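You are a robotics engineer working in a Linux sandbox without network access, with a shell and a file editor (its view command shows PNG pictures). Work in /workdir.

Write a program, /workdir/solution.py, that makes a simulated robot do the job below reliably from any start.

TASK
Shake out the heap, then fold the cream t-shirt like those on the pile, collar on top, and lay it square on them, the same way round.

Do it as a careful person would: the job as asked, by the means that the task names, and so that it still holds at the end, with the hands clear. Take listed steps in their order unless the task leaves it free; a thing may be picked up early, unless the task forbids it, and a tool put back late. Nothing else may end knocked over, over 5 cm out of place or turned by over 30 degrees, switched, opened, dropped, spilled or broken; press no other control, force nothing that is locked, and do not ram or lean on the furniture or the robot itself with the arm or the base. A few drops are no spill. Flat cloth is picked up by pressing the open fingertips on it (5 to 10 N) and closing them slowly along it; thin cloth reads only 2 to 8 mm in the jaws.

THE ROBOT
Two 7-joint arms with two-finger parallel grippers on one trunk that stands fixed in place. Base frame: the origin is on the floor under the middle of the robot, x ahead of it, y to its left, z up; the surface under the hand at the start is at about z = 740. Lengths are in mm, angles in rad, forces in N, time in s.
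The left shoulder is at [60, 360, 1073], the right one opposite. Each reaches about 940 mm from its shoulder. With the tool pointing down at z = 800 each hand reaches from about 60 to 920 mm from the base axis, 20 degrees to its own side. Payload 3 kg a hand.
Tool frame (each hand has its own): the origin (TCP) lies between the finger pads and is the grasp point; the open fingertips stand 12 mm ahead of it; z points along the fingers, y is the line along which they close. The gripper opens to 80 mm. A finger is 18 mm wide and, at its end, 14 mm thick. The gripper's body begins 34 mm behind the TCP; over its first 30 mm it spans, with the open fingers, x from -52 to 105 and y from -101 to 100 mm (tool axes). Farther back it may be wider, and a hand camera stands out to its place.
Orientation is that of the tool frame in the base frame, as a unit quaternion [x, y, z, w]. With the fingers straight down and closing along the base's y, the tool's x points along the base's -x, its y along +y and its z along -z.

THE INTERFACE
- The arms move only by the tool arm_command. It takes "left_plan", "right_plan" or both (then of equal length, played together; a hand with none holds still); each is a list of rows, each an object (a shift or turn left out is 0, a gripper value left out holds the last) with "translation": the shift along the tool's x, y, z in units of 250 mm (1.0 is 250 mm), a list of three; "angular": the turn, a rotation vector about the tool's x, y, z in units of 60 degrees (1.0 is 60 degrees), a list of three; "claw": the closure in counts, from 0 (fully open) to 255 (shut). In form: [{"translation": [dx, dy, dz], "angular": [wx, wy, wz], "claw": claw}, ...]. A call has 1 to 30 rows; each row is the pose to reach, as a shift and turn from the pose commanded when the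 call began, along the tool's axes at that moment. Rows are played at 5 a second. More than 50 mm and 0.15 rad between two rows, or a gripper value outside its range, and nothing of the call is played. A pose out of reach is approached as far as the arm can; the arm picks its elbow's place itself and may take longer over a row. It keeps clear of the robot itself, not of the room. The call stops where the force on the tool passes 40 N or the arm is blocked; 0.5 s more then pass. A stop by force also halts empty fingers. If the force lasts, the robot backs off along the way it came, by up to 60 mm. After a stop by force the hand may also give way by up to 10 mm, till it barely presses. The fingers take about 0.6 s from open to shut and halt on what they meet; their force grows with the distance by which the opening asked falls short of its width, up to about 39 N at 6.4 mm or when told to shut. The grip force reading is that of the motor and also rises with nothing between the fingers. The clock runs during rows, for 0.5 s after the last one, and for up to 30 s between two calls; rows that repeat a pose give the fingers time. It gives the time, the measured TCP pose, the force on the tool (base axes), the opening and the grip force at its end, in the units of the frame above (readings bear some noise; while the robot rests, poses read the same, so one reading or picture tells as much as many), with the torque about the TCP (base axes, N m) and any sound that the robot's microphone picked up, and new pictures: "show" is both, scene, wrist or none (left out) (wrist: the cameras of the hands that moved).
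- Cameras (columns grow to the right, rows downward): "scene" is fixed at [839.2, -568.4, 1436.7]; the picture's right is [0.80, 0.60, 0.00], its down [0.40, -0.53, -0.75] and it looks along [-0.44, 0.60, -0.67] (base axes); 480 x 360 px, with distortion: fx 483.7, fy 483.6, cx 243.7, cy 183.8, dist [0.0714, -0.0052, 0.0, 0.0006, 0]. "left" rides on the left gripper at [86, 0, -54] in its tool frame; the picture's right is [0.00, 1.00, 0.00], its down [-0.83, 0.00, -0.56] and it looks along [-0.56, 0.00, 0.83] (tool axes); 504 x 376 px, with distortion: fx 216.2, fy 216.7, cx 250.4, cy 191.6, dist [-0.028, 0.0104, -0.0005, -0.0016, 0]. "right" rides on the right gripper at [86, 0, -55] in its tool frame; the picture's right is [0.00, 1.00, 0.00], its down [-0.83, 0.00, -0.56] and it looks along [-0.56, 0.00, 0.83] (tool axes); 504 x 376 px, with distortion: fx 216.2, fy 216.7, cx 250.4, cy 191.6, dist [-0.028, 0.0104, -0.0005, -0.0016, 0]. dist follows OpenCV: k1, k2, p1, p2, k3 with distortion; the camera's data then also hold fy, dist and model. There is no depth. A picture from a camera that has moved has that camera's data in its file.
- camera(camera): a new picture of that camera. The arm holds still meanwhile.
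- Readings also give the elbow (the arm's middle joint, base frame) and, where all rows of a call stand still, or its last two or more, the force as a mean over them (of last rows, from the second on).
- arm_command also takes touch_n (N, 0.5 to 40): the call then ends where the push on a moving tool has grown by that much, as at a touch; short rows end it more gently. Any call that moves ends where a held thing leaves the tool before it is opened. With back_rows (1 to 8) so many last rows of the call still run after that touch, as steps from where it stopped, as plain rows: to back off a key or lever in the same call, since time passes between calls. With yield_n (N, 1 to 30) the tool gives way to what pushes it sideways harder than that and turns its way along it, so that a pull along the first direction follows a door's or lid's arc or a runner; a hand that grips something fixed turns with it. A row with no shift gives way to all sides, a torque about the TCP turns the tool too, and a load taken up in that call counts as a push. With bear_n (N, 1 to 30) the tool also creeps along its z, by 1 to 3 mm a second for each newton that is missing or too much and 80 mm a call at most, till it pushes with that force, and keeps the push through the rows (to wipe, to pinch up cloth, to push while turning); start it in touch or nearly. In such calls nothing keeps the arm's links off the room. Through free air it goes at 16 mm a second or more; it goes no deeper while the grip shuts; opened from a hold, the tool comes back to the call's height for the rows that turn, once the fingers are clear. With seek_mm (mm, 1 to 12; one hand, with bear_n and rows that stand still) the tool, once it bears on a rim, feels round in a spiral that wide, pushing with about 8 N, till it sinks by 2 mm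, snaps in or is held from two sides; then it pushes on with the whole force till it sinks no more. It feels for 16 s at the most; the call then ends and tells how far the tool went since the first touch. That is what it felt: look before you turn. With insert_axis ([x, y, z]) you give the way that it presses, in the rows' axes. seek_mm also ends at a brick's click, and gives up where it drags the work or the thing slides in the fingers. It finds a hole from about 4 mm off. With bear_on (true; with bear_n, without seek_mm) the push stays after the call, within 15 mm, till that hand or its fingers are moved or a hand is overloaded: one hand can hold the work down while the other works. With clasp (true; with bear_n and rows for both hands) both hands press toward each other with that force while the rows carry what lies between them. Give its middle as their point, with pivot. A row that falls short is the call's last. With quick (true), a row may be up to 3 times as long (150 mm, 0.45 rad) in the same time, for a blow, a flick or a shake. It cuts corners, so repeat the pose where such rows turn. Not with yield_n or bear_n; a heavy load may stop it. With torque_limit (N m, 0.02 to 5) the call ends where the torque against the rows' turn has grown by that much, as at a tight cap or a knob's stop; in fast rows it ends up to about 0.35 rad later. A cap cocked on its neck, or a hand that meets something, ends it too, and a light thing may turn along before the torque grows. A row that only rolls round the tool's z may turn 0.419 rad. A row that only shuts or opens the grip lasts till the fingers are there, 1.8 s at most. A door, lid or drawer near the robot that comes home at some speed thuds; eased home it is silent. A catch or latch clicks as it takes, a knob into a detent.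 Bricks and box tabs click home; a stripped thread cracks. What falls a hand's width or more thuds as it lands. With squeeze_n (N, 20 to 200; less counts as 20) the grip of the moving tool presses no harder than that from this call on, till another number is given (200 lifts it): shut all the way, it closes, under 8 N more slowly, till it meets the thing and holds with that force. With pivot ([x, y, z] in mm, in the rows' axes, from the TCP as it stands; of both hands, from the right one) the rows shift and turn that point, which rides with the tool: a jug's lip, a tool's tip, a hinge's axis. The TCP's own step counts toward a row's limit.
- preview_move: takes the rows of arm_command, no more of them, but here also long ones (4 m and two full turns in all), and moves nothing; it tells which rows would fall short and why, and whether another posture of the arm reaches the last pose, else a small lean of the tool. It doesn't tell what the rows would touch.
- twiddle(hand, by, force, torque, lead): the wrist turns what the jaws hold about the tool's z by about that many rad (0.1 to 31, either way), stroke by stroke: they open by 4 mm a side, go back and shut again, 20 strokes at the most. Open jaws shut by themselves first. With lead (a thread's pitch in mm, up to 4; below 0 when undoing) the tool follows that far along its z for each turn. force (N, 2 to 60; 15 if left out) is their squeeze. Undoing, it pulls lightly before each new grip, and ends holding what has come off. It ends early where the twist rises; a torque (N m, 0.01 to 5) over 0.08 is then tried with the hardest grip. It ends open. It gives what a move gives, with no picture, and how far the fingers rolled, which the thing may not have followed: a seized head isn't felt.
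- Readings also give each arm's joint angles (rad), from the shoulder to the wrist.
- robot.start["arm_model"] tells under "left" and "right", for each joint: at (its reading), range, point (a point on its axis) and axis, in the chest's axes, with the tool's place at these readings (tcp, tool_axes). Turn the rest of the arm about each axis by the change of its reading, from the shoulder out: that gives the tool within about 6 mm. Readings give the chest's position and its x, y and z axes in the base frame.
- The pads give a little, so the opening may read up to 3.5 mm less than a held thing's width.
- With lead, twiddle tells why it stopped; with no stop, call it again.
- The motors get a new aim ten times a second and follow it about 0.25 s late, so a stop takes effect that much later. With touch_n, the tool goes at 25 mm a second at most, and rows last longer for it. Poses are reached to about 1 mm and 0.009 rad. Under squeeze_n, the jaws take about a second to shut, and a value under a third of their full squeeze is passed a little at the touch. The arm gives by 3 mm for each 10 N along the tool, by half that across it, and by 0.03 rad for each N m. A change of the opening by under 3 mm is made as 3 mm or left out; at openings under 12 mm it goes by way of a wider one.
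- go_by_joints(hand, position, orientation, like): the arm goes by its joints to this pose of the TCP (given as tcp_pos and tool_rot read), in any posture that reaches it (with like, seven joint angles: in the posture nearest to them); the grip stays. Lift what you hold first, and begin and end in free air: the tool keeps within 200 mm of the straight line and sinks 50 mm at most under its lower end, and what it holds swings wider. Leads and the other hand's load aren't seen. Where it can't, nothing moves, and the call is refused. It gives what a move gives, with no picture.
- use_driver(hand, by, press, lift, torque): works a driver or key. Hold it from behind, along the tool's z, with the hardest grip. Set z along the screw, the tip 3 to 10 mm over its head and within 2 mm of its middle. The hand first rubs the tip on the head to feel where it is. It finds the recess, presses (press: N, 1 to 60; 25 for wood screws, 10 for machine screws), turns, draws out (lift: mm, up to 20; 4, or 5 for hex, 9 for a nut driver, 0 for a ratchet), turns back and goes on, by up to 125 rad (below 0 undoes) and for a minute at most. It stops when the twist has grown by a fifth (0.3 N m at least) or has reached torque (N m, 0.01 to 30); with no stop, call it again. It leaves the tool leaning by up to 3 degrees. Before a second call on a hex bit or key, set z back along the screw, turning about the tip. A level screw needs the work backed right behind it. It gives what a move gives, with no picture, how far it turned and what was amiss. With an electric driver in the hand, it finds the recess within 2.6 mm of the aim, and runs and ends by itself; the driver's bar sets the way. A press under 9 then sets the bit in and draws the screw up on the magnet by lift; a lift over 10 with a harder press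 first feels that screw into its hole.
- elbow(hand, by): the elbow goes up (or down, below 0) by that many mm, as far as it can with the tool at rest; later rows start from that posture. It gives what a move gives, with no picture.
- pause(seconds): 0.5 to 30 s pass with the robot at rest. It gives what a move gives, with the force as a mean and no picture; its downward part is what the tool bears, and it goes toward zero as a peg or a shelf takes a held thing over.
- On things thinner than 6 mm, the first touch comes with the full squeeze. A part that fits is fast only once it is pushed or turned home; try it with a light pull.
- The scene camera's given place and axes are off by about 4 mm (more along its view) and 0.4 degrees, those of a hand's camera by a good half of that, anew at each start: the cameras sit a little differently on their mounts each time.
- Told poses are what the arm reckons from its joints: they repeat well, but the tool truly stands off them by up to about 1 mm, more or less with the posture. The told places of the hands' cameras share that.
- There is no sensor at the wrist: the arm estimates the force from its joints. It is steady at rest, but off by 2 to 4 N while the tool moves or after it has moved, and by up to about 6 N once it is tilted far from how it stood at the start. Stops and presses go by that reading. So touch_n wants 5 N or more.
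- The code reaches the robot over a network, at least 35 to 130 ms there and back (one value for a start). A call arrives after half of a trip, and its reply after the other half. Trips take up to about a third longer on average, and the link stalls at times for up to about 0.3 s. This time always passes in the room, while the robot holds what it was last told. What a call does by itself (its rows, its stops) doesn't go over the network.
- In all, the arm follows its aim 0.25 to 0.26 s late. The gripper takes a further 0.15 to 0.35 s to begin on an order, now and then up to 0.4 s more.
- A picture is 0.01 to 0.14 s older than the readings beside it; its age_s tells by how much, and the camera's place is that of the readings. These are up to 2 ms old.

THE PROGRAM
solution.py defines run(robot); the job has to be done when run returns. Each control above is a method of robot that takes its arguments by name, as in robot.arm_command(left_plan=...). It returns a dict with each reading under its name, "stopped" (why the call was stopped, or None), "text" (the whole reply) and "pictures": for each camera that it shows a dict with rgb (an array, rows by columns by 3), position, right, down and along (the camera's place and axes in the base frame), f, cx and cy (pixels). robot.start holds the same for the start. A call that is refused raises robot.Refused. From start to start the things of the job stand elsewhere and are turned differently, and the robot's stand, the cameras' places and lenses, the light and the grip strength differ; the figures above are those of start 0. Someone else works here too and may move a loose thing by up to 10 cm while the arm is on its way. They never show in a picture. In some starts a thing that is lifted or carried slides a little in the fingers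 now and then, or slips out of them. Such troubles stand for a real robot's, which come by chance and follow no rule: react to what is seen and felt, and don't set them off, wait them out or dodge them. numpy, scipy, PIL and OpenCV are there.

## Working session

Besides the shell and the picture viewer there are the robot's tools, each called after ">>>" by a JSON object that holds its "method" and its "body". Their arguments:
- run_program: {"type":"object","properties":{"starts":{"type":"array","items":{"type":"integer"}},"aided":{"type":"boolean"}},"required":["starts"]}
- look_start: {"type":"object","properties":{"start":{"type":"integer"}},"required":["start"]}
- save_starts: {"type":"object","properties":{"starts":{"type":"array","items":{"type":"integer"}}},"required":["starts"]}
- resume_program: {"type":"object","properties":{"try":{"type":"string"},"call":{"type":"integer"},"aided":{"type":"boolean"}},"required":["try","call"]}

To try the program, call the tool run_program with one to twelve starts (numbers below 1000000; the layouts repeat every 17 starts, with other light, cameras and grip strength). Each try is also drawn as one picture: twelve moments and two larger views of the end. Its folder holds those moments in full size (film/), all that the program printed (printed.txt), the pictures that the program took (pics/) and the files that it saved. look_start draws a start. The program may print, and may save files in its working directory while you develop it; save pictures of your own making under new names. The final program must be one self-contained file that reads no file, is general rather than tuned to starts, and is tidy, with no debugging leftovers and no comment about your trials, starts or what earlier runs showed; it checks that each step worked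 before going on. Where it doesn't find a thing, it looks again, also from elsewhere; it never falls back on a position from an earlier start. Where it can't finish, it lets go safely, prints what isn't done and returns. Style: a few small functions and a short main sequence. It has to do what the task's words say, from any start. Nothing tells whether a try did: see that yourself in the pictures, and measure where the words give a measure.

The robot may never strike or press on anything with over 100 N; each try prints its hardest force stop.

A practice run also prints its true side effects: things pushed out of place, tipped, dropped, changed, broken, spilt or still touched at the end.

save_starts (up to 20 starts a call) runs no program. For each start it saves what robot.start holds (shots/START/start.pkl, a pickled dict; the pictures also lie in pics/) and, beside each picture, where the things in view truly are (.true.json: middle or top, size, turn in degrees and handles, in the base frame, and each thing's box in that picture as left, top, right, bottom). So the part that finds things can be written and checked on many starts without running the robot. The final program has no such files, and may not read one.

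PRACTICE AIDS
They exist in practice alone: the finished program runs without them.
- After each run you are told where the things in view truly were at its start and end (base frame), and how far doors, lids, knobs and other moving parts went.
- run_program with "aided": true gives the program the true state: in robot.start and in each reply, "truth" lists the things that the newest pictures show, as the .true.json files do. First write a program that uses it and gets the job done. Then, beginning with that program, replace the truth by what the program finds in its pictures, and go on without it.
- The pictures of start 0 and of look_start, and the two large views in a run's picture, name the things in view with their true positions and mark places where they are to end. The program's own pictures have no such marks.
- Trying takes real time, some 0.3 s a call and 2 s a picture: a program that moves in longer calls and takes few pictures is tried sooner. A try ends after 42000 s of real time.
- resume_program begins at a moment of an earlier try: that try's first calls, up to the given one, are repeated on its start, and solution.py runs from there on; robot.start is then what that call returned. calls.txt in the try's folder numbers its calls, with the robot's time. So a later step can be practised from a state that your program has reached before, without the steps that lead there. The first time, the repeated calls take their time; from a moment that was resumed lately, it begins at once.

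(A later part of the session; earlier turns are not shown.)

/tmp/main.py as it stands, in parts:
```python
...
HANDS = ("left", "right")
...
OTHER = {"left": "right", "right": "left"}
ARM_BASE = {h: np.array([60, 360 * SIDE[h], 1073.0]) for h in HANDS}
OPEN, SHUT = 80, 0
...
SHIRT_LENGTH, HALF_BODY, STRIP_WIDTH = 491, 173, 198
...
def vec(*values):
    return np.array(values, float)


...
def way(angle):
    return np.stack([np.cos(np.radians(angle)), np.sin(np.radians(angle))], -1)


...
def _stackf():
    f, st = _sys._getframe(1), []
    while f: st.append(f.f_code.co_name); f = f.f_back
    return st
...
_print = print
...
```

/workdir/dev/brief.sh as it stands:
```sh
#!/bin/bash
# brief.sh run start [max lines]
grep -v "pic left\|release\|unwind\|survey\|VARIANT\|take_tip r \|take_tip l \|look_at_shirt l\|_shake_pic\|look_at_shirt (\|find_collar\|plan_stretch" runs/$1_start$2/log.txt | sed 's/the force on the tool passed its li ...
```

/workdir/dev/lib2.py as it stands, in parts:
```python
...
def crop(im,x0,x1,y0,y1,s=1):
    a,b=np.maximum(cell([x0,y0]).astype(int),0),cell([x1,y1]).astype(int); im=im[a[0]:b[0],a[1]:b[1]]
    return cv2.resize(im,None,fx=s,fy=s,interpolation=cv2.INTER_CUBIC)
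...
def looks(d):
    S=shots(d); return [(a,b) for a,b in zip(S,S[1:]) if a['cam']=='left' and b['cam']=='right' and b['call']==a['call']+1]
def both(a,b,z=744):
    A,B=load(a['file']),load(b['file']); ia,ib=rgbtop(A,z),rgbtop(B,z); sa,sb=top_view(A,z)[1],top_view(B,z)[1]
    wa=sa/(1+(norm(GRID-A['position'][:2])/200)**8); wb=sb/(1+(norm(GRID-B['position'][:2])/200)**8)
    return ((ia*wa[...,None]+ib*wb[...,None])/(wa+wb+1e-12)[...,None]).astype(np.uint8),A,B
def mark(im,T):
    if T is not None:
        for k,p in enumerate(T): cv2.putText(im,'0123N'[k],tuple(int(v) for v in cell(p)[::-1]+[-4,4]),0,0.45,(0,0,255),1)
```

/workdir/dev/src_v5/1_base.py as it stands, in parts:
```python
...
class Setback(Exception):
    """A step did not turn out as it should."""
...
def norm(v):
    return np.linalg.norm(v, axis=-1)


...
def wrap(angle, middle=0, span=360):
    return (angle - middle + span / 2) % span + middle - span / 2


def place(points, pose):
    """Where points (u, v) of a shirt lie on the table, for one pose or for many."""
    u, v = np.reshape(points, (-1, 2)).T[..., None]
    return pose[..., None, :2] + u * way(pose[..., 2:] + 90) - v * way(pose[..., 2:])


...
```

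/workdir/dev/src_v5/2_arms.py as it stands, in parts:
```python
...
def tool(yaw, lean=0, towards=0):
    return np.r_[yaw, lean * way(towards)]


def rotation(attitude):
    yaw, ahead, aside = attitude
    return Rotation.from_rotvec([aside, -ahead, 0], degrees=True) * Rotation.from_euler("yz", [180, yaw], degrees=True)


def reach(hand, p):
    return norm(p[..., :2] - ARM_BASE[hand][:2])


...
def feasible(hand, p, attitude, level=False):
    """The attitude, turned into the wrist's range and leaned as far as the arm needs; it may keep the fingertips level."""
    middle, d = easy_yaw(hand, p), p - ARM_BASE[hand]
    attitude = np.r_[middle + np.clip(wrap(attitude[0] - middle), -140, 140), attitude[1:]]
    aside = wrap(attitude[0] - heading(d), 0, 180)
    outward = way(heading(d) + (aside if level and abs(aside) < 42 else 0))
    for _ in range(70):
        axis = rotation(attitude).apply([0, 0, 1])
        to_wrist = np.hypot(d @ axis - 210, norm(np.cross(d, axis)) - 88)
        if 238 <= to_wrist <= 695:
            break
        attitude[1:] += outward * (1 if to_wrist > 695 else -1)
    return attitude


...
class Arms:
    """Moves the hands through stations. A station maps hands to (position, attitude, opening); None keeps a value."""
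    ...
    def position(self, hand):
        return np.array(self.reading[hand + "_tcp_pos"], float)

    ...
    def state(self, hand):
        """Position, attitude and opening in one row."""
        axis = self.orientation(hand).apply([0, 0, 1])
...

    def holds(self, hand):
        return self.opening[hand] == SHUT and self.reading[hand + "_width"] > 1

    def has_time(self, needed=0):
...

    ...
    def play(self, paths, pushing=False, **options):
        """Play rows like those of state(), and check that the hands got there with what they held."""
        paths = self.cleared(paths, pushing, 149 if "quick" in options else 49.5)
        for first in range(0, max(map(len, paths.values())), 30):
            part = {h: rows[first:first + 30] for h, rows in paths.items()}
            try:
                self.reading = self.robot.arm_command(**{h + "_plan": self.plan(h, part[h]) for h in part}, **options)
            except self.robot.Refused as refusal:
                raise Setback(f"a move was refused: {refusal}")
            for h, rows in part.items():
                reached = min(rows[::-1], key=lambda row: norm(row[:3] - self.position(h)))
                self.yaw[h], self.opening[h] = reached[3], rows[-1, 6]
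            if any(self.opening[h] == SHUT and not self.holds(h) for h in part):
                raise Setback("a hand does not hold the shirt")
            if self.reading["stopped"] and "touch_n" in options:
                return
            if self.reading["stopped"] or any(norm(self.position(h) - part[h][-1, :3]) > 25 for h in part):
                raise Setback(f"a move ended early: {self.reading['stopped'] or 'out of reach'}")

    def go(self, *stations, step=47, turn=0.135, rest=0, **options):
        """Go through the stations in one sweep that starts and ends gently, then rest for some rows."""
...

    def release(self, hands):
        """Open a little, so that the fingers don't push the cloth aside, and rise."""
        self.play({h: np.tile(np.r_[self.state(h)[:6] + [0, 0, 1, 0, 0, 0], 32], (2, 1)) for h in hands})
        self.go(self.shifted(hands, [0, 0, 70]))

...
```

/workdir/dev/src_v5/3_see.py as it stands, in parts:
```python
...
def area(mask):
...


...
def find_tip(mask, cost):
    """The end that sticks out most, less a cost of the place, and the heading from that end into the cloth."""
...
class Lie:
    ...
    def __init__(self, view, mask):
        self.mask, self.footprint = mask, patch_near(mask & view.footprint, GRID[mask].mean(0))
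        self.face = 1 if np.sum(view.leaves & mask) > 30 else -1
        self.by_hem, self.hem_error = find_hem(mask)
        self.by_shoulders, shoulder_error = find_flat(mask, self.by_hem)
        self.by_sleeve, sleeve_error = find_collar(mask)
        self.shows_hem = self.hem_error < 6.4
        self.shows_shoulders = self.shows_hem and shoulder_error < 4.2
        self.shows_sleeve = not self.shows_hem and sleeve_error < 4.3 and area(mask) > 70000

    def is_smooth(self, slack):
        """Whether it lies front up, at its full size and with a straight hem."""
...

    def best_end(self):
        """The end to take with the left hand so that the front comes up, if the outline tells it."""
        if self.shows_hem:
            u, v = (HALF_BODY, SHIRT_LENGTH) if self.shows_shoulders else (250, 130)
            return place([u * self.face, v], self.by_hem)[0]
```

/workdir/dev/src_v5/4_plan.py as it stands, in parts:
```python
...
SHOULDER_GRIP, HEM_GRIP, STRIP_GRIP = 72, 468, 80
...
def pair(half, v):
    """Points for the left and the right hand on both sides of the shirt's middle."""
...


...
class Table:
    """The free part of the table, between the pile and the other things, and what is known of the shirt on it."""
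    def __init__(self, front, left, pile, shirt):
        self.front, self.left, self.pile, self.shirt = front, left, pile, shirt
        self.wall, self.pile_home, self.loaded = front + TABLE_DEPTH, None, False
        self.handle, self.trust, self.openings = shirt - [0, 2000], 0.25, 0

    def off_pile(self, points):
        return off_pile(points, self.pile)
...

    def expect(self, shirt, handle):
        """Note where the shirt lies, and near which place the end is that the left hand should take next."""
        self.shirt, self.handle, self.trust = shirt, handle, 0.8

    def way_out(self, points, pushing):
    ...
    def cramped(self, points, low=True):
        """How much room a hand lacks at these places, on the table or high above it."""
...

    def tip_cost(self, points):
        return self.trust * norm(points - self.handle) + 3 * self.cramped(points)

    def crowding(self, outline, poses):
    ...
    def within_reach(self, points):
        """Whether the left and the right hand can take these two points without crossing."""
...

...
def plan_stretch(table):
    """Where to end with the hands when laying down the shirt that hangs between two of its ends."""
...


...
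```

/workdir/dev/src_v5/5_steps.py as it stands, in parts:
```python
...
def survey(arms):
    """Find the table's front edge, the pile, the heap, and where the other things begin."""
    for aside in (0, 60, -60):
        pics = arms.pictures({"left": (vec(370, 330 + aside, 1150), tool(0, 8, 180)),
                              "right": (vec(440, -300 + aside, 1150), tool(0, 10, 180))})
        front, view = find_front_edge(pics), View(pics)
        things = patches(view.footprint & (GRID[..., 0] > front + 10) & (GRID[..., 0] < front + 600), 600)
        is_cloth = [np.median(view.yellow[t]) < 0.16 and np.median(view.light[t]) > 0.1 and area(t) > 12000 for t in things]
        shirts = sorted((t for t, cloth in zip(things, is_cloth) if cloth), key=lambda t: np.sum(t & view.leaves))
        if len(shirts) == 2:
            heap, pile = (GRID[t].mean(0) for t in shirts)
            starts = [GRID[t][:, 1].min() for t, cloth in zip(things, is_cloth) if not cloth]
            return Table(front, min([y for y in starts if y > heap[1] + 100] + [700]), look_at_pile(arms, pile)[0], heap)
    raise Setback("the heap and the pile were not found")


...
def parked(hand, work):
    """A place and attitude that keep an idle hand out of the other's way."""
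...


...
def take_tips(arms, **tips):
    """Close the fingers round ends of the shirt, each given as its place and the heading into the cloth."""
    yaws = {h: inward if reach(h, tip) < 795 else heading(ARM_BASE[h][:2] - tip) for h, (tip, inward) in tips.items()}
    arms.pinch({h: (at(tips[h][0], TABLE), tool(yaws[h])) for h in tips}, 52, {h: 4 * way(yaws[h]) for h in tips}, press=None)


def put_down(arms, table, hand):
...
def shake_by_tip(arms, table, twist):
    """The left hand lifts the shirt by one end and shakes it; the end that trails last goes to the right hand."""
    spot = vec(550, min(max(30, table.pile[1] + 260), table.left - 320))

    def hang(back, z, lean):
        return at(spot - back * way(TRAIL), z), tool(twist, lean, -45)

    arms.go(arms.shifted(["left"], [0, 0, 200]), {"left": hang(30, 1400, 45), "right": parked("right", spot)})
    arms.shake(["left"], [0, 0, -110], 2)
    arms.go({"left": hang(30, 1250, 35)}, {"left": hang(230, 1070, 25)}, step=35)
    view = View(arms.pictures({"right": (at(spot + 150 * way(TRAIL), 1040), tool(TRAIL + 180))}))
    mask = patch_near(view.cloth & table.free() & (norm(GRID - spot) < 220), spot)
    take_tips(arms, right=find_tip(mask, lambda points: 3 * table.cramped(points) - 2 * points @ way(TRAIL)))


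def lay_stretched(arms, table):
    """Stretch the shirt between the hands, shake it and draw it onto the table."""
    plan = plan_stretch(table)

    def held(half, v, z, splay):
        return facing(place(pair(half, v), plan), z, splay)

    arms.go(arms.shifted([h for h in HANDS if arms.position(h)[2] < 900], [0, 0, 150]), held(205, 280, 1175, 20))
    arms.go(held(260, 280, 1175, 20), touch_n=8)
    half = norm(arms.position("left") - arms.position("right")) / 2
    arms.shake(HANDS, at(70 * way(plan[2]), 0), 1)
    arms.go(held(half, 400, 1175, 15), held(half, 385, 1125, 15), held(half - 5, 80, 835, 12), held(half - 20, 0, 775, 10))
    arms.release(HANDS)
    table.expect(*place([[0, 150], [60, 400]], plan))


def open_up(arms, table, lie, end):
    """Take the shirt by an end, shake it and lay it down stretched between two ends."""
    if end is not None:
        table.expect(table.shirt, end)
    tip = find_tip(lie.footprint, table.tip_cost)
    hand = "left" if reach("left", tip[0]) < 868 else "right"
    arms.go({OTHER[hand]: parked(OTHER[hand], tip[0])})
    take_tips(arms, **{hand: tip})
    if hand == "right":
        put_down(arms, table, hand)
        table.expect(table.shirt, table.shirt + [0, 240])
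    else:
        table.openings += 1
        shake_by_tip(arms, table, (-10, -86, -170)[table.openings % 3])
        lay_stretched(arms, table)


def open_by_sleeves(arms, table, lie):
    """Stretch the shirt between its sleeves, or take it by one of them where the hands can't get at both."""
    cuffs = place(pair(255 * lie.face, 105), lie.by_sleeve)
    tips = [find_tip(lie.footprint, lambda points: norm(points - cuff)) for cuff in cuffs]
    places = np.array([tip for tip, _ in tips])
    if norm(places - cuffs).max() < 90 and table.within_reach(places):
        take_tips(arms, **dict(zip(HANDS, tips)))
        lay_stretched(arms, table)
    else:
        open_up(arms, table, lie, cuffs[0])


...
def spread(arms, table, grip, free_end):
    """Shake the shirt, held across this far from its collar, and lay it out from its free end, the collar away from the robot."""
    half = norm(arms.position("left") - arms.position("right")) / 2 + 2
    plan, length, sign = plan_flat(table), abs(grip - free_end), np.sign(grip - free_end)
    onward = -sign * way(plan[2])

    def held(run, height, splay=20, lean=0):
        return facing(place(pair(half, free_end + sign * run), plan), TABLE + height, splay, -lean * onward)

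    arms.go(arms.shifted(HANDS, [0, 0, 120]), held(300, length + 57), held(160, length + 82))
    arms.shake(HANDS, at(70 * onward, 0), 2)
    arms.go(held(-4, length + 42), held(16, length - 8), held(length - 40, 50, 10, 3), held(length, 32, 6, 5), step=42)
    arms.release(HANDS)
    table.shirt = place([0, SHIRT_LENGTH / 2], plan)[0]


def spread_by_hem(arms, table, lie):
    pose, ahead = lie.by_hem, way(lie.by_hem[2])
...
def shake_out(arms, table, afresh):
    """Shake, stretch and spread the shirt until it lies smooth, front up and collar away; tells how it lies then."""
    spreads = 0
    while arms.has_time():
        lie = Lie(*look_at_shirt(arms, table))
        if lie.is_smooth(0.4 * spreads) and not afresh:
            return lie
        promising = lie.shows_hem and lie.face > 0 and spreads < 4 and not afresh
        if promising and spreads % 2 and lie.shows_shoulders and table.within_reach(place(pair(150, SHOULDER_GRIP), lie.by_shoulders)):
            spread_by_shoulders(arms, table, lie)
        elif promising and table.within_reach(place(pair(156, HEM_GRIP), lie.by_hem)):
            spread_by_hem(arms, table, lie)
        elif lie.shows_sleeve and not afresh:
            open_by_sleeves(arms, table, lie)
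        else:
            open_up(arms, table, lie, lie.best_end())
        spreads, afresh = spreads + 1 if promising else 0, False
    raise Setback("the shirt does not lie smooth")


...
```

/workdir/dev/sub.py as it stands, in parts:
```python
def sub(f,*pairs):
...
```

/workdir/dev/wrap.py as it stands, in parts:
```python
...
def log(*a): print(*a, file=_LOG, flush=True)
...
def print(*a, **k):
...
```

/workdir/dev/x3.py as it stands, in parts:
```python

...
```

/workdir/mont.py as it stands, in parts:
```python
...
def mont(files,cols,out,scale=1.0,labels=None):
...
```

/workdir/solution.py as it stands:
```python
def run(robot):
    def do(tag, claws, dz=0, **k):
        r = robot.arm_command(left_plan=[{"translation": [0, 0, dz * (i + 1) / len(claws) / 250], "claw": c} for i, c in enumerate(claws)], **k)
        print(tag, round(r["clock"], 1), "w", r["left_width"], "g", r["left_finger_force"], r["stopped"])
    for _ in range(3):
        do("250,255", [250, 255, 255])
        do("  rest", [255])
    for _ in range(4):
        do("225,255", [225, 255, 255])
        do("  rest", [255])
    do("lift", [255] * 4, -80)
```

```bash
cd /workdir; python3 - <<'E'
exec(open('dev/sub.py').read())
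sub('src/2_arms.py',
('''        to_wrist = np.hypot(d @ axis - 210, norm(np.cross(d, axis)) - 88)
        if 238 <= to_wrist <= 695:
            break
''','''        to_wrist, wrist = np.hypot(d @ axis - 210, norm(np.cross(d, axis)) - 88), d - 210 * axis
        elbow_sticks_out_behind = np.hypot(norm(wrist[:2]) - 8, wrist[2] - 317) < 385
        if 238 <= to_wrist <= 695 and not elbow_sticks_out_behind:
            break
'''),
('''            for h, rows in part.items():
                reached = min(rows[::-1], key=lambda row: norm(row[:3] - self.position(h)))
                self.yaw[h], self.opening[h] = reached[3], rows[-1, 6]
            if any(self.opening[h] == SHUT and not self.holds(h) for h in part):
                raise Setback("a hand does not hold the shirt")
            if self.reading["stopped"] and "touch_n" in options:
                return
            if self.reading["stopped"] or any(norm(self.position(h) - part[h][-1, :3]) > 25 for h in part):
                raise Setback(f"a move ended early: {self.reading['stopped'] or 'out of reach'}")
''','''            stop, gaps = self.reading["stopped"], np.max([norm(part[h][:, :3] - self.position(h)) for h in part], 0)
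            reached = len(gaps) - 1 - np.argmin(gaps[::-1])
            for h, rows in part.items():
                self.yaw[h], self.opening[h] = rows[reached, 3], rows[-1, 6]
            if any(self.opening[h] == SHUT and not self.holds(h) for h in part):
                raise Setback("a hand does not hold the shirt")
            if stop and "left the tool" in stop:
                return self.play({h: rows[first + reached:] for h, rows in paths.items()}, pushing, **options)
            if stop and "touch_n" in options:
                return
            if stop or gaps[-1] > 25:
                raise Setback(f"a move ended early: {stop or 'out of reach'}")
'''),
('''        """Play rows like those of state(), and check that the hands got there with what they held."""''',
 '''        """Play rows like those of state() and check that the hands got there; after a slip, go on if they still hold cloth."""'''),
('''    def release(self, hands):
        """Open a little, so that the fingers don't push the cloth aside, and rise."""
        self.play({h: np.tile(np.r_[self.state(h)[:6] + [0, 0, 1, 0, 0, 0], 32], (2, 1)) for h in hands})
''','''    def set_jaws(self, hands, *openings):
        self.play({h: np.array([np.r_[self.state(h)[:6] + [0, 0, 1, 0, 0, 0], opening] for opening in openings]) for h in hands})

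    def tighten(self, hands):
        """Shut once more the jaws that have halted on the cloth with little force."""
        if any(self.reading[h + "_finger_force"] < 12 for h in hands):
            self.set_jaws(hands, 1.6, SHUT, SHUT)

    def release(self, hands):
        """Open a little, so that the fingers don't push the cloth aside, and rise."""
        self.set_jaws(hands, 32, 32)
'''))
sub('src/3_see.py',
('''        self.face = 1 if np.sum(view.leaves & mask) > 30 else -1
''',''),
('''sleeve_error < 4.3 and area(mask) > 70000
''','''sleeve_error < 4.3 and area(mask) > 70000
        self.face = 1 if np.sum(view.leaves & mask) > (10 if self.shows_hem else 30) else -1
'''),
('''    def best_end(self):
        """The end to take with the left hand so that the front comes up, if the outline tells it."""
        if self.shows_hem:
''','''    def cuffs(self):
        return place([[255 * self.face, 105], [-255 * self.face, 105]], self.by_sleeve)

    def best_end(self):
        """The end to take with the left hand so that the front comes up, if the outline tells it."""
        if self.shows_sleeve:
            return self.cuffs()[0]
        if self.shows_hem:
'''))
sub('src/4_plan.py',
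('''        self.handle, self.trust, self.openings = shirt - [0, 2000], 0.25, 0
''','''        self.handle, self.trust, self.openings = shirt - [0, 2000], 0.25, 0
        self.corner, self.missed = None, []
'''),
('''    def expect(self, shirt, handle):
        """Note where the shirt lies, and near which place the end is that the left hand should take next."""
        self.shirt, self.handle, self.trust = shirt, handle, 0.8
''','''    def expect(self, shirt, handle, corner=None):
        """Note where the shirt lies, near which place the end is to take next, and where the left hand let go of a corner."""
        self.shirt, self.handle, self.corner, self.trust = shirt, handle, corner, 0.8
'''),
('''        return self.trust * norm(points - self.handle) + 3 * self.cramped(points)
''','''        misses = sum(norm(points - tip) < 80 for tip in self.missed)
        return self.trust * norm(points - self.handle) + 3 * self.cramped(points) + 150 * misses

    def find_grip(self, mask, cost):
        """An end of the shirt, or a place further in where a hand lacks room there, and the heading into the cloth."""
        tip, inward = find_tip(mask, cost)
        places = tip + np.arange(0, 50, 5)[:, None] * way(inward)
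        return places[np.argmin(self.cramped(places) + 0.3 * norm(places - tip))], inward
'''))
sub('src/5_steps.py',
('vec(370, 330 + aside, 1150), tool(0, 8, 180)','vec(410, 330 + aside, 1150), tool(0, 12, 180)'),
('''{h: 4 * way(yaws[h]) for h in tips}, press=None)
''','''{h: 4 * way(yaws[h]) for h in tips}, press=None)
    arms.tighten(tips)
'''),
('right=find_tip(mask, lambda','right=table.find_grip(mask, lambda'),
('''    """Stretch the shirt between the hands, shake it and draw it onto the table."""
    plan = plan_stretch(table)
''','''    """Stretch the shirt between the hands, shake it and draw it onto the table; if it is held by the hem, spread it."""
    plan = plan_stretch(table)
'''),
('''[0, 0, 150]), held(205, 280, 1175, 20))
    arms.go(held(260, 280, 1175, 20), touch_n=8)
    half = norm(arms.position("left") - arms.position("right")) / 2
''','''[0, 0, 150]), held(min(arms.span() / 2, 205), 280, 1175, 20))
    arms.go(held(260, 280, 1175, 20), touch_n=8)
    half = arms.span() / 2
    if half < HALF_BODY:
        return spread(arms, table, HEM_GRIP, 0)
'''),
('table.expect(*place([[0, 150], [60, 400]], plan))','table.expect(*place([[0, 150], [90, 400], [half, 0]], plan))'),
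('''    half = norm(arms.position("left") - arms.position("right")) / 2 + 2
    plan, length''','''    half = arms.span() / 2 + 2
    plan, length'''),
('''def open_up(arms, table, lie, end):
    """Take the shirt by an end, shake it and lay it down stretched between two ends."""
    if end is not None:
        table.expect(table.shirt, end)
    tip = find_tip(lie.footprint, table.tip_cost)
    hand = "left" if reach("left", tip[0]) < 868 else "right"
    arms.go({OTHER[hand]: parked(OTHER[hand], tip[0])})
    take_tips(arms, **{hand: tip})
''','''def open_up(arms, table, lie):
    """Take the shirt by an end, shake it and lay it down stretched between two ends."""
    if lie.best_end() is not None:
        table.expect(table.shirt, lie.best_end())
    tip = table.find_grip(lie.footprint, table.tip_cost)
    hand = "left" if reach("left", tip[0]) < 868 else "right"
    arms.go({OTHER[hand]: parked(OTHER[hand], tip[0])})
    table.missed.append(tip[0])
    take_tips(arms, **{hand: tip})
    table.missed.clear()
'''),
('''def open_by_sleeves(arms, table, lie):
    """Stretch the shirt between its sleeves, or take it by one of them where the hands can't get at both."""
    cuffs = place(pair(255 * lie.face, 105), lie.by_sleeve)
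    tips = [find_tip(lie.footprint, lambda points: norm(points - cuff)) for cuff in cuffs]
    places = np.array([tip for tip, _ in tips])
    if norm(places - cuffs).max() < 90 and table.within_reach(places):
        take_tips(arms, **dict(zip(HANDS, tips)))
        lay_stretched(arms, table)
    else:
        open_up(arms, table, lie, cuffs[0])
''','''def two_ends(table, lie):
    """Grips for both hands on the cuffs, or else on two corners of the stretched shirt, if there are any within reach."""
    if lie.shows_sleeve:
        ends, slack = lie.cuffs(), 90
    elif table.corner is not None and not lie.shows_hem and area(lie.mask) > 60000:
        ends, slack = [table.corner, table.handle], 330
    else:
        return None
    tips = [table.find_grip(lie.footprint, lambda points: norm(points - end)) for end in ends]
    places = np.array([tip for tip, _ in tips])
    if norm(places - ends).max() < slack and norm(places[0] - places[1]) > 210 and table.within_reach(places):
        return dict(zip(HANDS, tips))
'''),
('''    spreads = 0
    while arms.has_time():''','''    spreads = stretches = 0
    while arms.has_time():'''),
('''        if promising and spreads % 2 and''','''        tips = two_ends(table, lie) if stretches < 3 and not table.missed and not afresh else None
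        if promising and spreads % 2 and'''),
('''        elif lie.shows_sleeve and not afresh:
            open_by_sleeves(arms, table, lie)
        else:
            open_up(arms, table, lie, lie.best_end())
        spreads, afresh = spreads + 1 if promising else 0, False
''','''        elif tips:
            take_tips(arms, **tips)
            lay_stretched(arms, table)
        else:
            open_up(arms, table, lie)
        spreads, stretches, afresh = spreads + 1 if promising else 0, stretches + 1 if tips else 0, False
'''))
sub('src/2_arms.py',('''    def holds(self, hand):''','''    def span(self):
        return norm(self.position("left") - self.position("right"))

    def holds(self, hand):'''))
E
cat > dev/x5.py <<'E'

_pl = Arms.play; _seen = {}
def _prox(h, row):
    w = row[:3] - ARM_BASE[h] - 210 * rotation(row[3:6]).apply([0, 0, 1]); return np.hypot(norm(w[:2]) - 8, w[2] - 317)
def _play(self, paths, *a, **k):
    for h, rows in paths.items():
        P = [_prox(h, r) for r in rows]; i = int(np.argmin(P))
        if P[i] < 388: _print("elbow", h, [f for f in _stackf() if f not in ("_play", "play", "go", "_stackf", "pictures")][0], round(P[i]), rows[i][:6].round())
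    return _pl(self, paths, *a, **k)
Arms.play = _play
E
cat dev/world.py | head -80; LINES_MAX=150 bash dev/all.sh dev/x5.py
```

```text
"""Mock robot with a toy world that is drawn into the hand cameras. usage: world.py solution.py starts..."""
import sys,os,inspect,runpy,pickle,traceback
sys.path.insert(0,'/workdir/dev')
import mock,kin
exec(open('/workdir/dev/lib2.py').read())
HALF=np.vstack([NECK_TO_SLEEVE,[[175,185],[173,491]]]); SHIRT=np.vstack([HALF,(HALF*[-1,1])[::-1]])
def pose_from(a,b,A,B):
    ang=heading(B-A)-heading(np.diff(place([a,b],vec(0,0,0)),axis=0)[0]); p=vec(0,0,ang); p[:2]=(A+B)/2-place([a,b],p).mean(0); return p
class World(mock.Mock):
    def __init__(s,n):
        super().__init__(n); k=n%17; s.front=GP[k][0]-189; s.left=GP[k][1]-35; s.pile=PILE[k].copy(); s.tip=vec(*CUFF[k])+[12,0]
        s.heap=s.tip+[-20,135]; s.shapes=[s.heap+85*way(np.arange(0,360,20.)),s.tip+np.array([[-15,0],[15,0],[10,90],[-25,90]])]; s.print=None; s.packet=False; s.base={h:s.start['pictures'][h] for h in HANDS}
        s.rel={}
        for h in HANDS:
            R=Rotation.from_quat(s.start[h+'_tool_rot']).inv(); b=s.base[h]
            s.rel[h]={k:R.apply(np.array(b[k])-(np.array(s.start[h+'_tcp_pos']) if k=='position' else 0)) for k in('position','right','down','along')}
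    def stack(s): return [f.function for f in inspect.stack(0)]
    def arm_command(s,**kw):
        st=s.stack(); s.label='/'.join(f for f in st[1:6][::-1] if f not in('play','go','arm_command','<module>','run','wrapped','call'))
        r=super().arm_command(**kw); L,R=(r[h+'_tcp_pos'][:2] for h in HANDS)
        for h in HANDS:
            P,Rr,pts,_=kin.fk(h,s.q[h],True); B=P+mock.BODY@Rr.T
            if h=='right' and min(pts[3][1]-70,B[:,1].min())<s.left-1245+40: s.notes.append(f'  start {s.n} {s.label}: WALL elbow {pts[3].round()}')
            if ((B[:,1]>s.left-5)&(B[:,2]<870)).any(): s.notes.append(f'  start {s.n} {s.label}: CLUTTER {P.round()}')
        if 'shake_by_tip' in st and r['left_tcp_pos'][2]<1080 and s.w['left']<10 and 'take_tips' not in st:
            d=way(-60.); s.shapes=[place([[0,0],[70,70],[70,400],[-70,400],[-70,70]],np.r_[L+230*d,-60])]; s.print=None
        if 'release' in st and 'play' in st and 'go' not in st:
            s.print=None
            if 'put_down' in st: s.packet=0; s.shapes=[*s.shapes[:1],R+np.array([[-15,62],[15,62],[50,-300],[-50,-300]])]
            elif 'lay_stretched' in st and os.environ.get('DIAG') and 'open_by_sleeves' not in st: s.shapes=[place(np.array([p for p in SHIRT if tuple(p)!=(173,491)])*[-1,1],pose_from([-262,130],[160,460],L,R))]
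            elif 'lay_stretched' in st: p=pose_from([250,130],[-250,130],L,R); s.shapes=[place([[265,115],[173,190],[173,491],[-173,491],[-173,190],[-265,115]],p)]; s.print=p
            elif 'spread' in st:
                f=[f for f in inspect.stack(0) if f.function=='spread'][0].frame.f_locals; p=f['plan']; s.shapes=[place(SHIRT,p)]; s.print=p
                if os.environ.get('TWICE') and not getattr(s,'once',0): s.once=1; s.shapes=[place(np.minimum(SHIRT,[999,440]),p)]
            elif 'fold_sides' in st:
                f=[f for f in inspect.stack(0) if f.function=='fold_sides'][0].frame.f_locals; p=f['plan']; s.shapes=[place(rectangle(198,0,486),p)]; s.print=p
            elif any(f.startswith('lay_') for f in st) and r['left_tcp_pos'][2]>790: s.shapes=[]; s.packet=1+(bool(os.environ.get('BADSTACK')) and not getattr(s,'laid',0)); s.laid=1
        if 'slide_pile' in st:
            f=[f for f in inspect.stack(0) if f.function=='slide_pile'][0].frame.f_locals; s.pile=pushed(f['table'].pile,f['target'])
        return r
    def camera(s,camera):
        r=super().camera(camera); P,R=kin.fk(camera,s.q[camera]); pic=dict(s.base[camera])
        for k,v in s.rel[camera].items(): pic[k]=R@v+(P if k=='position' else 0)
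        im=np.zeros((376,504,3),np.uint8); im[:]=(60,60,60)
        def poly(Q,z,col):
            Q=trace(np.vstack([Q,Q[:1]]),10); uv=project(pic,np.c_[Q,np.full(len(Q),z)]); uv=uv[uv[:,0]!=-99]
            if len(uv)>2: cv2.fillPoly(im,[(uv*16).astype(np.int32)],col,cv2.LINE_AA,4)
        def leaves(p,v,z):
            for u in(-45,0,45):
                for dv in(-25,0,25): poly(place([u*(1-dv/50)/1.5,v+dv],p)+7*way(np.arange(0,360,45.)),z,(110,112,75))
        im[:]=(120,112,98); poly(np.array([[-100,-900],[s.front,-900],[s.front,900],[-100,900]]),740,(60,60,60))
        poly(np.array([[160,0],[350,0],[350,130],[160,130]])+[s.front,s.left],740,(190,150,100))
        for Q in s.shapes: poly(Q,744,(190,174,143))
        if s.print is not None: leaves(s.print,160,744)
        poly(place(rectangle(202,-112,114),s.pile),781,(190,174,143)); leaves(s.pile,55,781)
        if s.packet: q=np.r_[place([35*(s.packet-1),0],s.pile)[0],s.pile[2]]; poly(place(rectangle(220,-118,120),q),801,(190,174,143)); leaves(q,45,801)
        pic['rgb']=np.clip(im+np.random.default_rng(0).normal(0,1.5,im.shape),0,255).astype(np.uint8); r['pictures']={camera:pic}; return r
if __name__=='__main__':
    os.makedirs('/tmp/mock',exist_ok=True); f=os.path.abspath(sys.argv[1]); os.chdir('/tmp/mock')
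    for n in map(int,sys.argv[2:]):
        m=World(n)
        try: runpy.run_path(f)['run'](m)
        except Exception as e: print('FAILED',m.label); traceback.print_exc(limit=-3)
        print(f'start {n}: {m.t:.0f}s {m.calls} calls')
        if m.notes: print('\n'.join(dict.fromkeys(m.notes[:14])))
elbow left lay_stretched 385 [ 372.   93. 1155.  -90.   -3.  -12.]
elbow right lay_stretched 387 [ 372. -427. 1155.   90.  -16.   18.]
The shirt lies folded on the pile.
start 0: 156s 77 calls
elbow left survey 388 [ 409.  293. 1137.    0.  -10.    0.]
elbow right shake_by_tip 387 [ 450. -363. 1120.   45.    0.    0.]
elbow left lay_stretched 386 [ 374.  194. 1148.  -90.  -14.   -7.]
elbow right lay_stretched 386 [ 374. -326. 1148.   90.  -22.   13.]
The shirt lies folded on the pile.
start 1: 152s 77 calls
  start 1 call 38 t=76 _play: left joint1 margin 0.02 at [334.  97. 874.] q=[ 2.84  0.22 -1.93  2.84  0.58  0.32 -0.96]
elbow left survey 295 [ 3.470e+02  3.810e+02  1.094e+03  0.000e+00 -1.000e+00  0.000e+00]
The shirt lies folded on the pile.
start 2: 125s 63 calls
elbow left survey 388 [ 410.  318. 1145.    0.  -11.    0.]
elbow right open_up 388 [ 450. -331. 1120.   45.    0.    0.]
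elbow right shake_by_tip 387 [ 450. -367. 1120.   45.    0.    0.]
The shirt lies folded on the pile.
start 3: 171s 88 calls
elbow left survey 303 [ 3.510e+02  3.880e+02  1.083e+03  0.000e+00 -1.000e+00  0.000e+00]
elbow left fold_sides 381 [ 329.  224. 1075.  -15.  -17.    9.]
elbow left fold_sides 385 [284. 123. 968.   8.  -1.   1.]
The shirt lies folded on the pile.
start 4: 122s 61 calls
elbow right shake_by_tip 387 [ 450. -380. 1120.   45.    0.    0.]
elbow left lay_stretched 386 [ 312.   68. 1158.  -80.   -7.   -4.]
elbow right lay_stretched 386 [ 402. -444. 1158.  100.   -7.   16.]
The shirt lies folded on the pile.
start 5: 160s 77 calls
The shirt lies folded on the pile.
start 6: 129s 64 calls
elbow left survey 360 [ 4.080e+02  4.330e+02  1.096e+03  0.000e+00 -1.000e+00  0.000e+00]
elbow left shake 388 [ 547.  165. 1290.  -86.   32.  -32.]
elbow left fold_sides 376 [ 306.  173. 1150.  -12.  -17.   11.]
elbow left fold_sides 367 [ 299.  184. 1019.   -7.   -9.    7.]
The shirt lies folded on the pile.
start 7: 124s 62 calls
  start 7 call 45 t=93 _play: left joint4 margin 0.06 at [316. 250. 922.] q=[ 0.25 -0.52  0.24  2.98  0.02  0.82  0.3 ]
elbow right open_up 387 [ 450. -383. 1120.   45.    0.    0.]
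elbow right shake_by_tip 387 [ 450. -383. 1120.   45.    0.    0.]
elbow right lay_stretched 385 [ 372. -510. 1155.   90.   -4.   17.]
The shirt lies folded on the pile.
start 8: 172s 87 calls
elbow right lay_stretched 387 [ 444. -174. 1175.   85.    2.   20.]
elbow right shake 387 [ 444. -174. 1175.   85.    2.   20.]
elbow left lay_stretched 388 [ 382.  353. 1136.  -95.  -19.  -15.]
elbow right lay_stretched 384 [ 385. -169. 1175.   85.   -9.   10.]
elbow left fold_sides 385 [ 328.  106. 1103.  -15.   -3.    3.]
The shirt lies folded on the pile.
start 9: 123s 62 calls
elbow left survey 376 [ 404.  424. 1092.    0.   -7.    0.]
elbow left shake 378 [ 547.  232. 1290.  -86.   32.  -32.]
The shirt lies folded on the pile.
start 10: 130s 61 calls
  start 10 call 44 t=95 _play: arms gap 16 at L[ 744.  253. 1111.] R[ 318.  178. 1111.]
elbow right open_up 387 [ 450. -364. 1120.   45.    0.    0.]
elbow right shake_by_tip 387 [ 450. -358. 1120.   45.    0.    0.]
elbow left lay_stretched 385 [ 396.  431. 1155.  -95.   -9.  -17.]
elbow right lay_stretched 387 [ 351.  -87. 1155.   85.   -6.    9.]
The shirt lies folded on the pile.
start 11: 125s 63 calls
elbow right shake_by_tip 387 [ 450. -355. 1120.   45.    0.    0.]
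elbow left lay_stretched 386 [ 342.  150. 1151.  -85.  -15.   -3.]
elbow right lay_stretched 386 [ 387. -368. 1151.   95.  -16.   15.]
The shirt lies folded on the pile.
start 12: 156s 77 calls
  start 12 call 38 t=76 _play: left joint1 margin 0.00 at [314.  84. 874.] q=[ 2.86  0.28 -1.86  2.84  0.67  0.34 -0.87]
elbow left lay_stretched 387 [ 410.  434. 1133. -100.   -5.  -15.]
elbow right lay_stretched 386 [ 346.  -83. 1175.   80.   -5.    7.]
elbow left fold_sides 379 [ 329.  164. 1065.  -20.   -8.    6.]
elbow left fold_sides 373 [ 303.  101. 1043.  -12.    0.    0.]
The shirt lies folded on the pile.
start 13: 121s 62 calls
elbow right lay_stretched 387 [ 444. -202. 1175.   85.   -0.   19.]
elbow right shake 387 [ 444. -202. 1175.   85.   -0.   19.]
elbow left lay_stretched 385 [ 380.  326. 1144.  -95.  -19.  -13.]
elbow right lay_stretched 385 [ 388. -197. 1175.   85.  -12.    9.]
elbow left fold_sides 379 [ 318.  121. 1063.  -20.   -3.    3.]
The shirt lies folded on the pile.
start 14: 123s 62 calls
elbow left fold_sides 376 [ 299.  129. 1150.   -8.  -12.    7.]
elbow left fold_sides 370 [ 286.  121. 1041.   -2.   -5.    4.]
The shirt lies folded on the pile.
start 15: 124s 62 calls
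elbow right shake_by_tip 387 [ 450. -363. 1120.   45.    0.    0.]
elbow left lay_stretched 385 [ 374.  196. 1149.  -90.  -14.   -7.]
elbow right lay_stretched 386 [ 374. -324. 1149.   90.  -22.   12.]
The shirt lies folded on the pile.
start 16: 153s 77 calls
  start 16 call 38 t=76 _play: left joint1 margin 0.00 at [314.  83. 874.] q=[ 2.86  0.27 -1.86  2.84  0.66  0.34 -0.87]
```

```bash
cd /workdir; python3 - <<'E'
exec(open('dev/sub.py').read())
sub('src/2_arms.py',
('''        elbow_sticks_out_behind = np.hypot(norm(wrist[:2]) - 8, wrist[2] - 317) < 385
        if 238 <= to_wrist <= 695 and not elbow_sticks_out_behind:
''','''        elbow_has_room = hand == "left" or np.hypot(norm(wrist[:2]) - 8, wrist[2] - 317) > 385
        if 238 <= to_wrist <= 695 and elbow_has_room:
'''))
sub('src/5_steps.py',('vec(410, 330 + aside, 1150), tool(0, 12, 180)','vec(370, 330 + aside, 1150), tool(0, 8, 180)'))
sub('dev/x5.py',('if P[i] < 388:','if P[i] < 383 and h == "right":'))
sub('dev/world.py',("'open_by_sleeves' not in st","'open_up' in st"))
E
LINES_MAX=150 bash dev/all.sh dev/x5.py | grep -v "lies folded"; echo DIAG; DIAG=1 LINES_MAX=150 bash dev/all.sh dev/x5.py | grep -v "lies folded"
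```

```text
start 0: 156s 77 calls
start 1: 152s 77 calls
  start 1 call 38 t=76 _play: left joint1 margin 0.02 at [334.  97. 874.] q=[ 2.84  0.22 -1.93  2.84  0.58  0.32 -0.97]
start 2: 125s 63 calls
start 3: 171s 88 calls
start 4: 122s 61 calls
start 5: 160s 77 calls
start 6: 129s 64 calls
start 7: 124s 62 calls
  start 7 call 45 t=93 _play: left joint4 margin 0.06 at [316. 250. 922.] q=[ 0.29 -0.51  0.2   2.98 -0.    0.82  0.32]
start 8: 173s 87 calls
start 9: 122s 62 calls
start 10: 130s 61 calls
  start 10 call 44 t=95 _play: arms gap 17 at L[ 746.  254. 1111.] R[ 317.  178. 1111.]
start 11: 125s 63 calls
start 12: 156s 77 calls
  start 12 call 38 t=76 _play: left joint1 margin 0.00 at [314.  84. 874.] q=[ 2.86  0.28 -1.86  2.84  0.67  0.34 -0.87]
start 13: 121s 62 calls
start 14: 123s 62 calls
start 15: 124s 62 calls
  start 15 call 45 t=92 _play: left joint4 margin 0.07 at [304. 223. 926.] q=[ 0.34 -0.52  0.23  2.97  0.08  0.84  0.43]
start 16: 153s 77 calls
  start 16 call 38 t=76 _play: left joint1 margin 0.00 at [314.  83. 874.] q=[ 2.86  0.27 -1.86  2.84  0.66  0.34 -0.87]
DIAG
start 0: 180s 90 calls
start 1: 173s 89 calls
  start 1 call 50 t=97 _play: left joint1 margin 0.02 at [334.  97. 874.] q=[ 2.85  0.22 -1.94  2.84  0.57  0.32 -0.96]
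start 2: 146s 75 calls
start 3: 192s 100 calls
start 4: 143s 73 calls
start 5: 181s 89 calls
start 6: 149s 75 calls
start 7: 145s 74 calls
  start 7 call 57 t=115 _play: left joint4 margin 0.06 at [316. 250. 922.] q=[ 0.26 -0.52  0.23  2.98  0.01  0.82  0.3 ]
start 8: 194s 99 calls
start 9: 144s 74 calls
start 10: 151s 73 calls
  start 10 call 56 t=116 _play: arms gap 21 at L[ 746.  254. 1111.] R[ 317.  178. 1111.]
start 11: 146s 75 calls
start 12: 177s 89 calls
  start 12 call 50 t=97 _play: left joint1 margin 0.00 at [314.  84. 874.] q=[ 2.86  0.28 -1.86  2.84  0.67  0.34 -0.87]
start 13: 142s 74 calls
start 14: 145s 74 calls
start 15: 145s 74 calls
start 16: 174s 89 calls
  start 16 call 50 t=98 _play: left joint1 margin 0.00 at [314.  83. 874.] q=[ 2.86  0.27 -1.86  2.84  0.66  0.34 -0.87]
```

```bash
cd /workdir; cat > dev/mkres.py <<'E'
"""mkres.py RUN START CALL LIMIT: solution.py that goes on after a lay_stretched of that try; CALL is the number of the left picture of the look"""
import sys,re,ast,os
run,n,call,limit=sys.argv[1:5]
L=open(f'runs/{run}_start{n}/log.txt').read().split('\n'); j=[a for a,l in enumerate(L) if l.startswith(f"{call} pic")][0]
s=[l for l in L if '* survey' in l][0]; m=re.search(r'front ([\d.]+) left ([\d.]+) pile \[(.*?)\]',s)
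pile=[float(v) for v in m[3].split()]
plan=ast.literal_eval([l for l in L[:j] if 'plan_stretch' in l][-1].split('plan_stretch')[1].strip())
print([l[:80] for l in L[j-4:j]])
os.system('cat src/[0-9]_*.py dev/wrap.py dev/x3.py > solution.py')
open('solution.py','a').write(f'''
CLOCK_LIMIT = {limit}
def survey(arms):
    table = Table({m[1]}, {m[2]}, np.array({pile}), vec(0, 0))
    table.expect(*place([[0, 150], [90, 400], [245, 0]], np.array({plan}))); table.openings = 1
    return table
def plan_fold(*a): raise _TimeUp
''')
E
python3 dev/mkres.py 030 268 28 130
```

```text
['24 [55] open_up/lay_stretched l [785, 343, 774] w4.2 g10 f1 r [702, -129, 775] w', '25 [56] lay_stretched/release l [785, 343, 775] w32.2 g0 f1 r [702, -129, 776] w', '26 [57] lay_stretched/release l [784, 342, 845] w32.2 g0 f1 r [702, -129, 846] w', '27 [59] look_at_shirt l [559, 322, 1079] w78.2 g0 f1 r [560, -57, 1080] w78.2 g0']
```

>>> {"method": "resume_program", "body": {"try": "030_start268", "call": 26, "aided": true}}

```text
start 268: the program ran to its end; ended at 187 s after 62 calls; force stops 0; side effects: none; picture: runs/035_start268/film.png
truly, at the start (base frame, mm): cream t-shirt middle [559.0, 141.0, 773.0], its own corners (two of the hem, then the upper outer ends) [[535.0, 95.0, 775.0], [524.0, 118.0, 741.0], [564.0, 181.0, 741.0], [588.0, 24.0, 751.0]], the middle of its top edge [622.0, 137.0, 742.0], 18% lying open; small green olive panel middle [424.0, 557.0, 800.0], turned -90.0 degrees; small blue lily panel middle [494.0, 585.0, 800.0], turned -90.0 degrees; folded cream t-shirt middle [419.0, -190.0, 771.0], turned -108.0 degrees; small red jug panel middle [564.0, 613.0, 800.0], turned -90.0 degrees; folded cream t-shirt middle [428.0, -190.0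, 750.0], turned -110.0 degrees; brass finial nut middle [334.0, 560.0, 754.0], turned 90.0 degrees; brass finial nut middle [334.0, 625.0, 754.0], turned 90.0 degrees
truly, at the end (base frame, mm): cream t-shirt middle [629.0, 135.0, 745.0], its own corners (two of the hem, then the upper outer ends) [[440.0, 340.0, 742.0], [369.0, 10.0, 752.0], [689.0, -144.0, 750.0], [783.0, 364.0, 754.0]], the middle of its top edge [653.0, 141.0, 746.0], 73% lying open; folded cream t-shirt middle [419.0, -190.0, 771.0], turned -108.0 degrees; folded cream t-shirt middle [428.0, -190.0, 750.0], turned -110.0 degrees; small blue lily panel middle [494.0, 585.0, 800.0], turned -90.0 degrees; small green olive panel middle [424.0, 557.0, 800.0], turned -90.0 degrees; small red jug panel middle [564.0, 613.0, 800.0], turned -90.0 degrees
time limit of the harness
```

```bash
cd /workdir; bash dev/brief.sh 035 268 | cut -c1-170; cat > dev/sheet1.py <<'E'
import sys
exec(open('/workdir/dev/lib2.py').read())
ims=[];labs=[]
for d in sys.argv[1:]:
    for a,b in looks('runs/'+d):
        im,A,B=both(a,b); mark(im,b['truth']); c=(A['position'][1]+B['position'][1])/2
        y0=max(c-380,-798); ims.append(crop(im,200,920,y0,y0+760,1)); labs.append(f"{d[-3:]} c{a['call']}")
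mont(ims,5,'/tmp/a.png',1,labs)
E
python3 dev/sheet1.py 035_start268
```

```text
3 pic right [[505,128,743],[629,-134,742],[707,-115,756],[809,333,745],[672,132,742],780.0]
   * find_hem ([937.0,-85.2,-29.0],10.5)
   * find_flat ([897.0,-125.2,-35.6],24.0)
   * find_tip ([791.0,330.6],-120.7)
   * find_tip ([503.0,124.9],-13.5)
6 [68] take_tips/pinch l [788,327,755] w5.4 g8 f1 r [507,124,755] w5.6 g11 f2 
7 [69] tighten/set_jaws l [788,327,756] w4.2 g38 f2 r [507,124,756] w4.8 g40 f1 
8 [74] lay_stretched l [500,327,1175] w4.2 g38 f1 r [437,-18,1174] w4.4 g40 f2 
9 [76] lay_stretched l [506,356,1175] w4.2 g38 f6 r [432,-46,1174] w4.4 g40 f4 stopped in row 2 (right hand): the force on the tool changed by as much
10 [77] lay_stretched/shake l [505,356,1175] w4.2 g38 f5 r [433,-47,1174] w4.4 g40 f5 
11 [81] lay_stretched l [777,290,776] w4.2 g37 f2 r [712,-77,776] w4.4 g40 f1 
16 pic right [[725,-71,762],[536,-93,742],[451,192,741],[829,280,744],[579,341,742],777.0]
   * find_hem ([859.4,307.8,27.0],7.5)
   * find_flat ([816.4,268.6,24.9],7.4)
   * find_tip ([814.1,268.9],-142.1)
   * find_tip ([404.7,160.8],20.0)
19 [95] take_tips/pinch l [811,266,755] w4.8 g40 f1 r [408,163,755] w5.6 g25 f3 
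20 [99] lay_stretched l [505,359,1175] w4.6 g40 f1 r [432,-47,1174] w5.6 g26 f3 
21 [101] lay_stretched l [511,396,1174] w4.6 g40 f4 r [426,-84,1175] w5.6 g25 f5 stopped in row 4 (right hand): the force on the tool changed by as mu
22 [103] lay_stretched/shake l [511,396,1174] w4.6 g40 f4 r [427,-84,1175] w5.6 g25 f3 
23 [107] lay_stretched l [784,328,777] w4.6 g41 f1 r [705,-114,776] w5.4 g26 f2 
29 pic right [[465,245,742],[448,-64,742],[706,-50,745],[792,343,751],[646,135,746],773.0]
   * find_hem ([937.6,78.0,-1.8],2.6)
   * find_flat ([897.6,38.0,-7.0],24.0)
   * find_tip ([801.8,319.7],-121.8)
30 [117] open_up r [450,-300,1119] w77.6 g0 f1 
33 [122] take_tips/pinch l [800,316,755] w4.2 g7 f2 
34 [124] tighten/set_jaws l [800,316,756] w3.4 g40 f2 
35 [128] open_up/shake_by_tip l [546,96,1400] w3.6 g40 f2 r [450,-300,1120] w77.6 g0 f2 
36 [130] shake_by_tip/shake l [546,97,1400] w3.6 g40 f2 
37 [134] open_up/shake_by_tip l [531,296,1070] w3.4 g40 f1 
38 [136] open_up/shake_by_tip r [564,-83,1040] w77.6 g0 f2 
39 pic right [[482,205,750],[589,86,741],[478,111,741],[552,301,1075],[545,317,838],1088.0]
   * find_tip ([590.1,59.8],111.5)
42 [142] take_tips/pinch r [589,64,755] w5.2 g26 f1 
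43 [146] open_up/lay_stretched l [503,350,1176] w3.4 g40 f1 r [434,-41,1175] w5.0 g24 f3 
44 [149] open_up/lay_stretched l [513,410,1175] w3.4 g40 f4 r [423,-99,1174] w5.0 g24 f5 
45 [151] lay_stretched/shake l [512,411,1175] w3.4 g40 f4 r [424,-100,1174] w5.0 g24 f4 
46 [155] open_up/lay_stretched l [786,345,775] w3.4 g40 f1 r [704,-129,777] w4.6 g40 f2 
51 pic right [[596,29,755],[684,-123,754],[392,77,746],[807,334,747],[565,298,742],777.0]
   * find_hem ([886.3,-60.4,-34.4],6.5)
   * find_flat ([812.6,-47.6,-38.6],10.7)
   * find_tip ([806.5,315.5],-143.0)
   * find_tip ([406.9,74.5],12.1)
54 [168] take_tips/pinch l [804,313,755] w5.2 g7 f1 r [411,76,755] w4.4 g7 f1 
55 [170] tighten/set_jaws l [804,313,756] w4.2 g38 f1 r [411,75,756] w3.6 g40 f1 
56 [173] lay_stretched l [502,357,1175] w4.0 g38 f1 r [435,-48,1174] w3.6 g40 f3 
57 [176] lay_stretched l [513,411,1175] w4.0 g38 f2 r [423,-100,1176] w3.6 g40 f2 
58 [178] lay_stretched/shake l [514,411,1174] w4.0 g38 f1 r [423,-100,1175] w3.6 g40 f2 
59 [182] lay_stretched l [786,343,775] w4.0 g37 f3 r [702,-129,776] w3.6 g40 f2 
!! time limit of the harness
```

View /tmp/a.png

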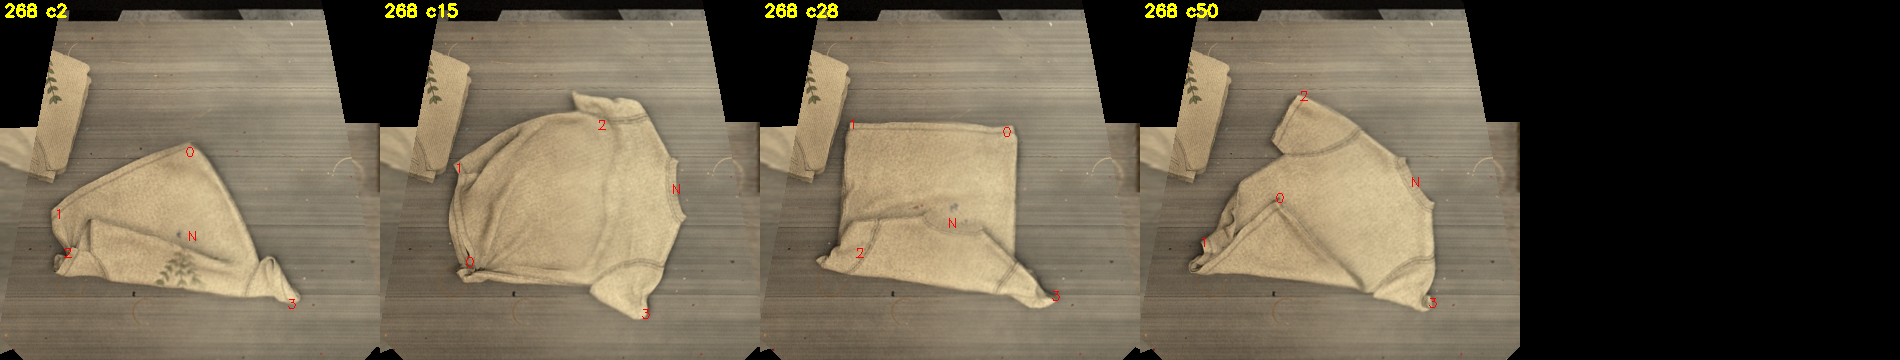

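```bash
cd /workdir; python3 - <<'E'
exec(open('dev/sub.py').read())
sub('src/5_steps.py',
('''    table.shirt = place([0, SHIRT_LENGTH / 2], plan)[0]


def spread_by_hem''','''    table.expect(*place([[0, SHIRT_LENGTH / 2], [250, 130]], plan))


def spread_by_hem'''),
('''        promising = lie.shows_hem and lie.face > 0 and spreads < 4 and not afresh
''','''        may_face_up = lie.face > 0 or table.corner is not None
        promising = lie.shows_hem and may_face_up and spreads < 4 and not afresh
'''))
sub('src/3_see.py',('> (10 if self.shows_hem else 30) else','> 30 else'))
E
python3 dev/mkres.py 030 264 81 100
```

```text
['77 [179] open_up/lay_stretched l [769, 293, 777] w4.4 g5 f2 r [727, -174, 774] w', '78 [181] lay_stretched/release l [769, 293, 777] w32.4 g0 f1 r [726, -174, 776] ', '79 [182] lay_stretched/release l [769, 293, 847] w32.4 g0 f2 r [726, -174, 846] ', '80 [185] look_at_shirt l [558, 264, 1080] w77.5 g0 f1 r [561, -116, 1080] w78.1 ']
```

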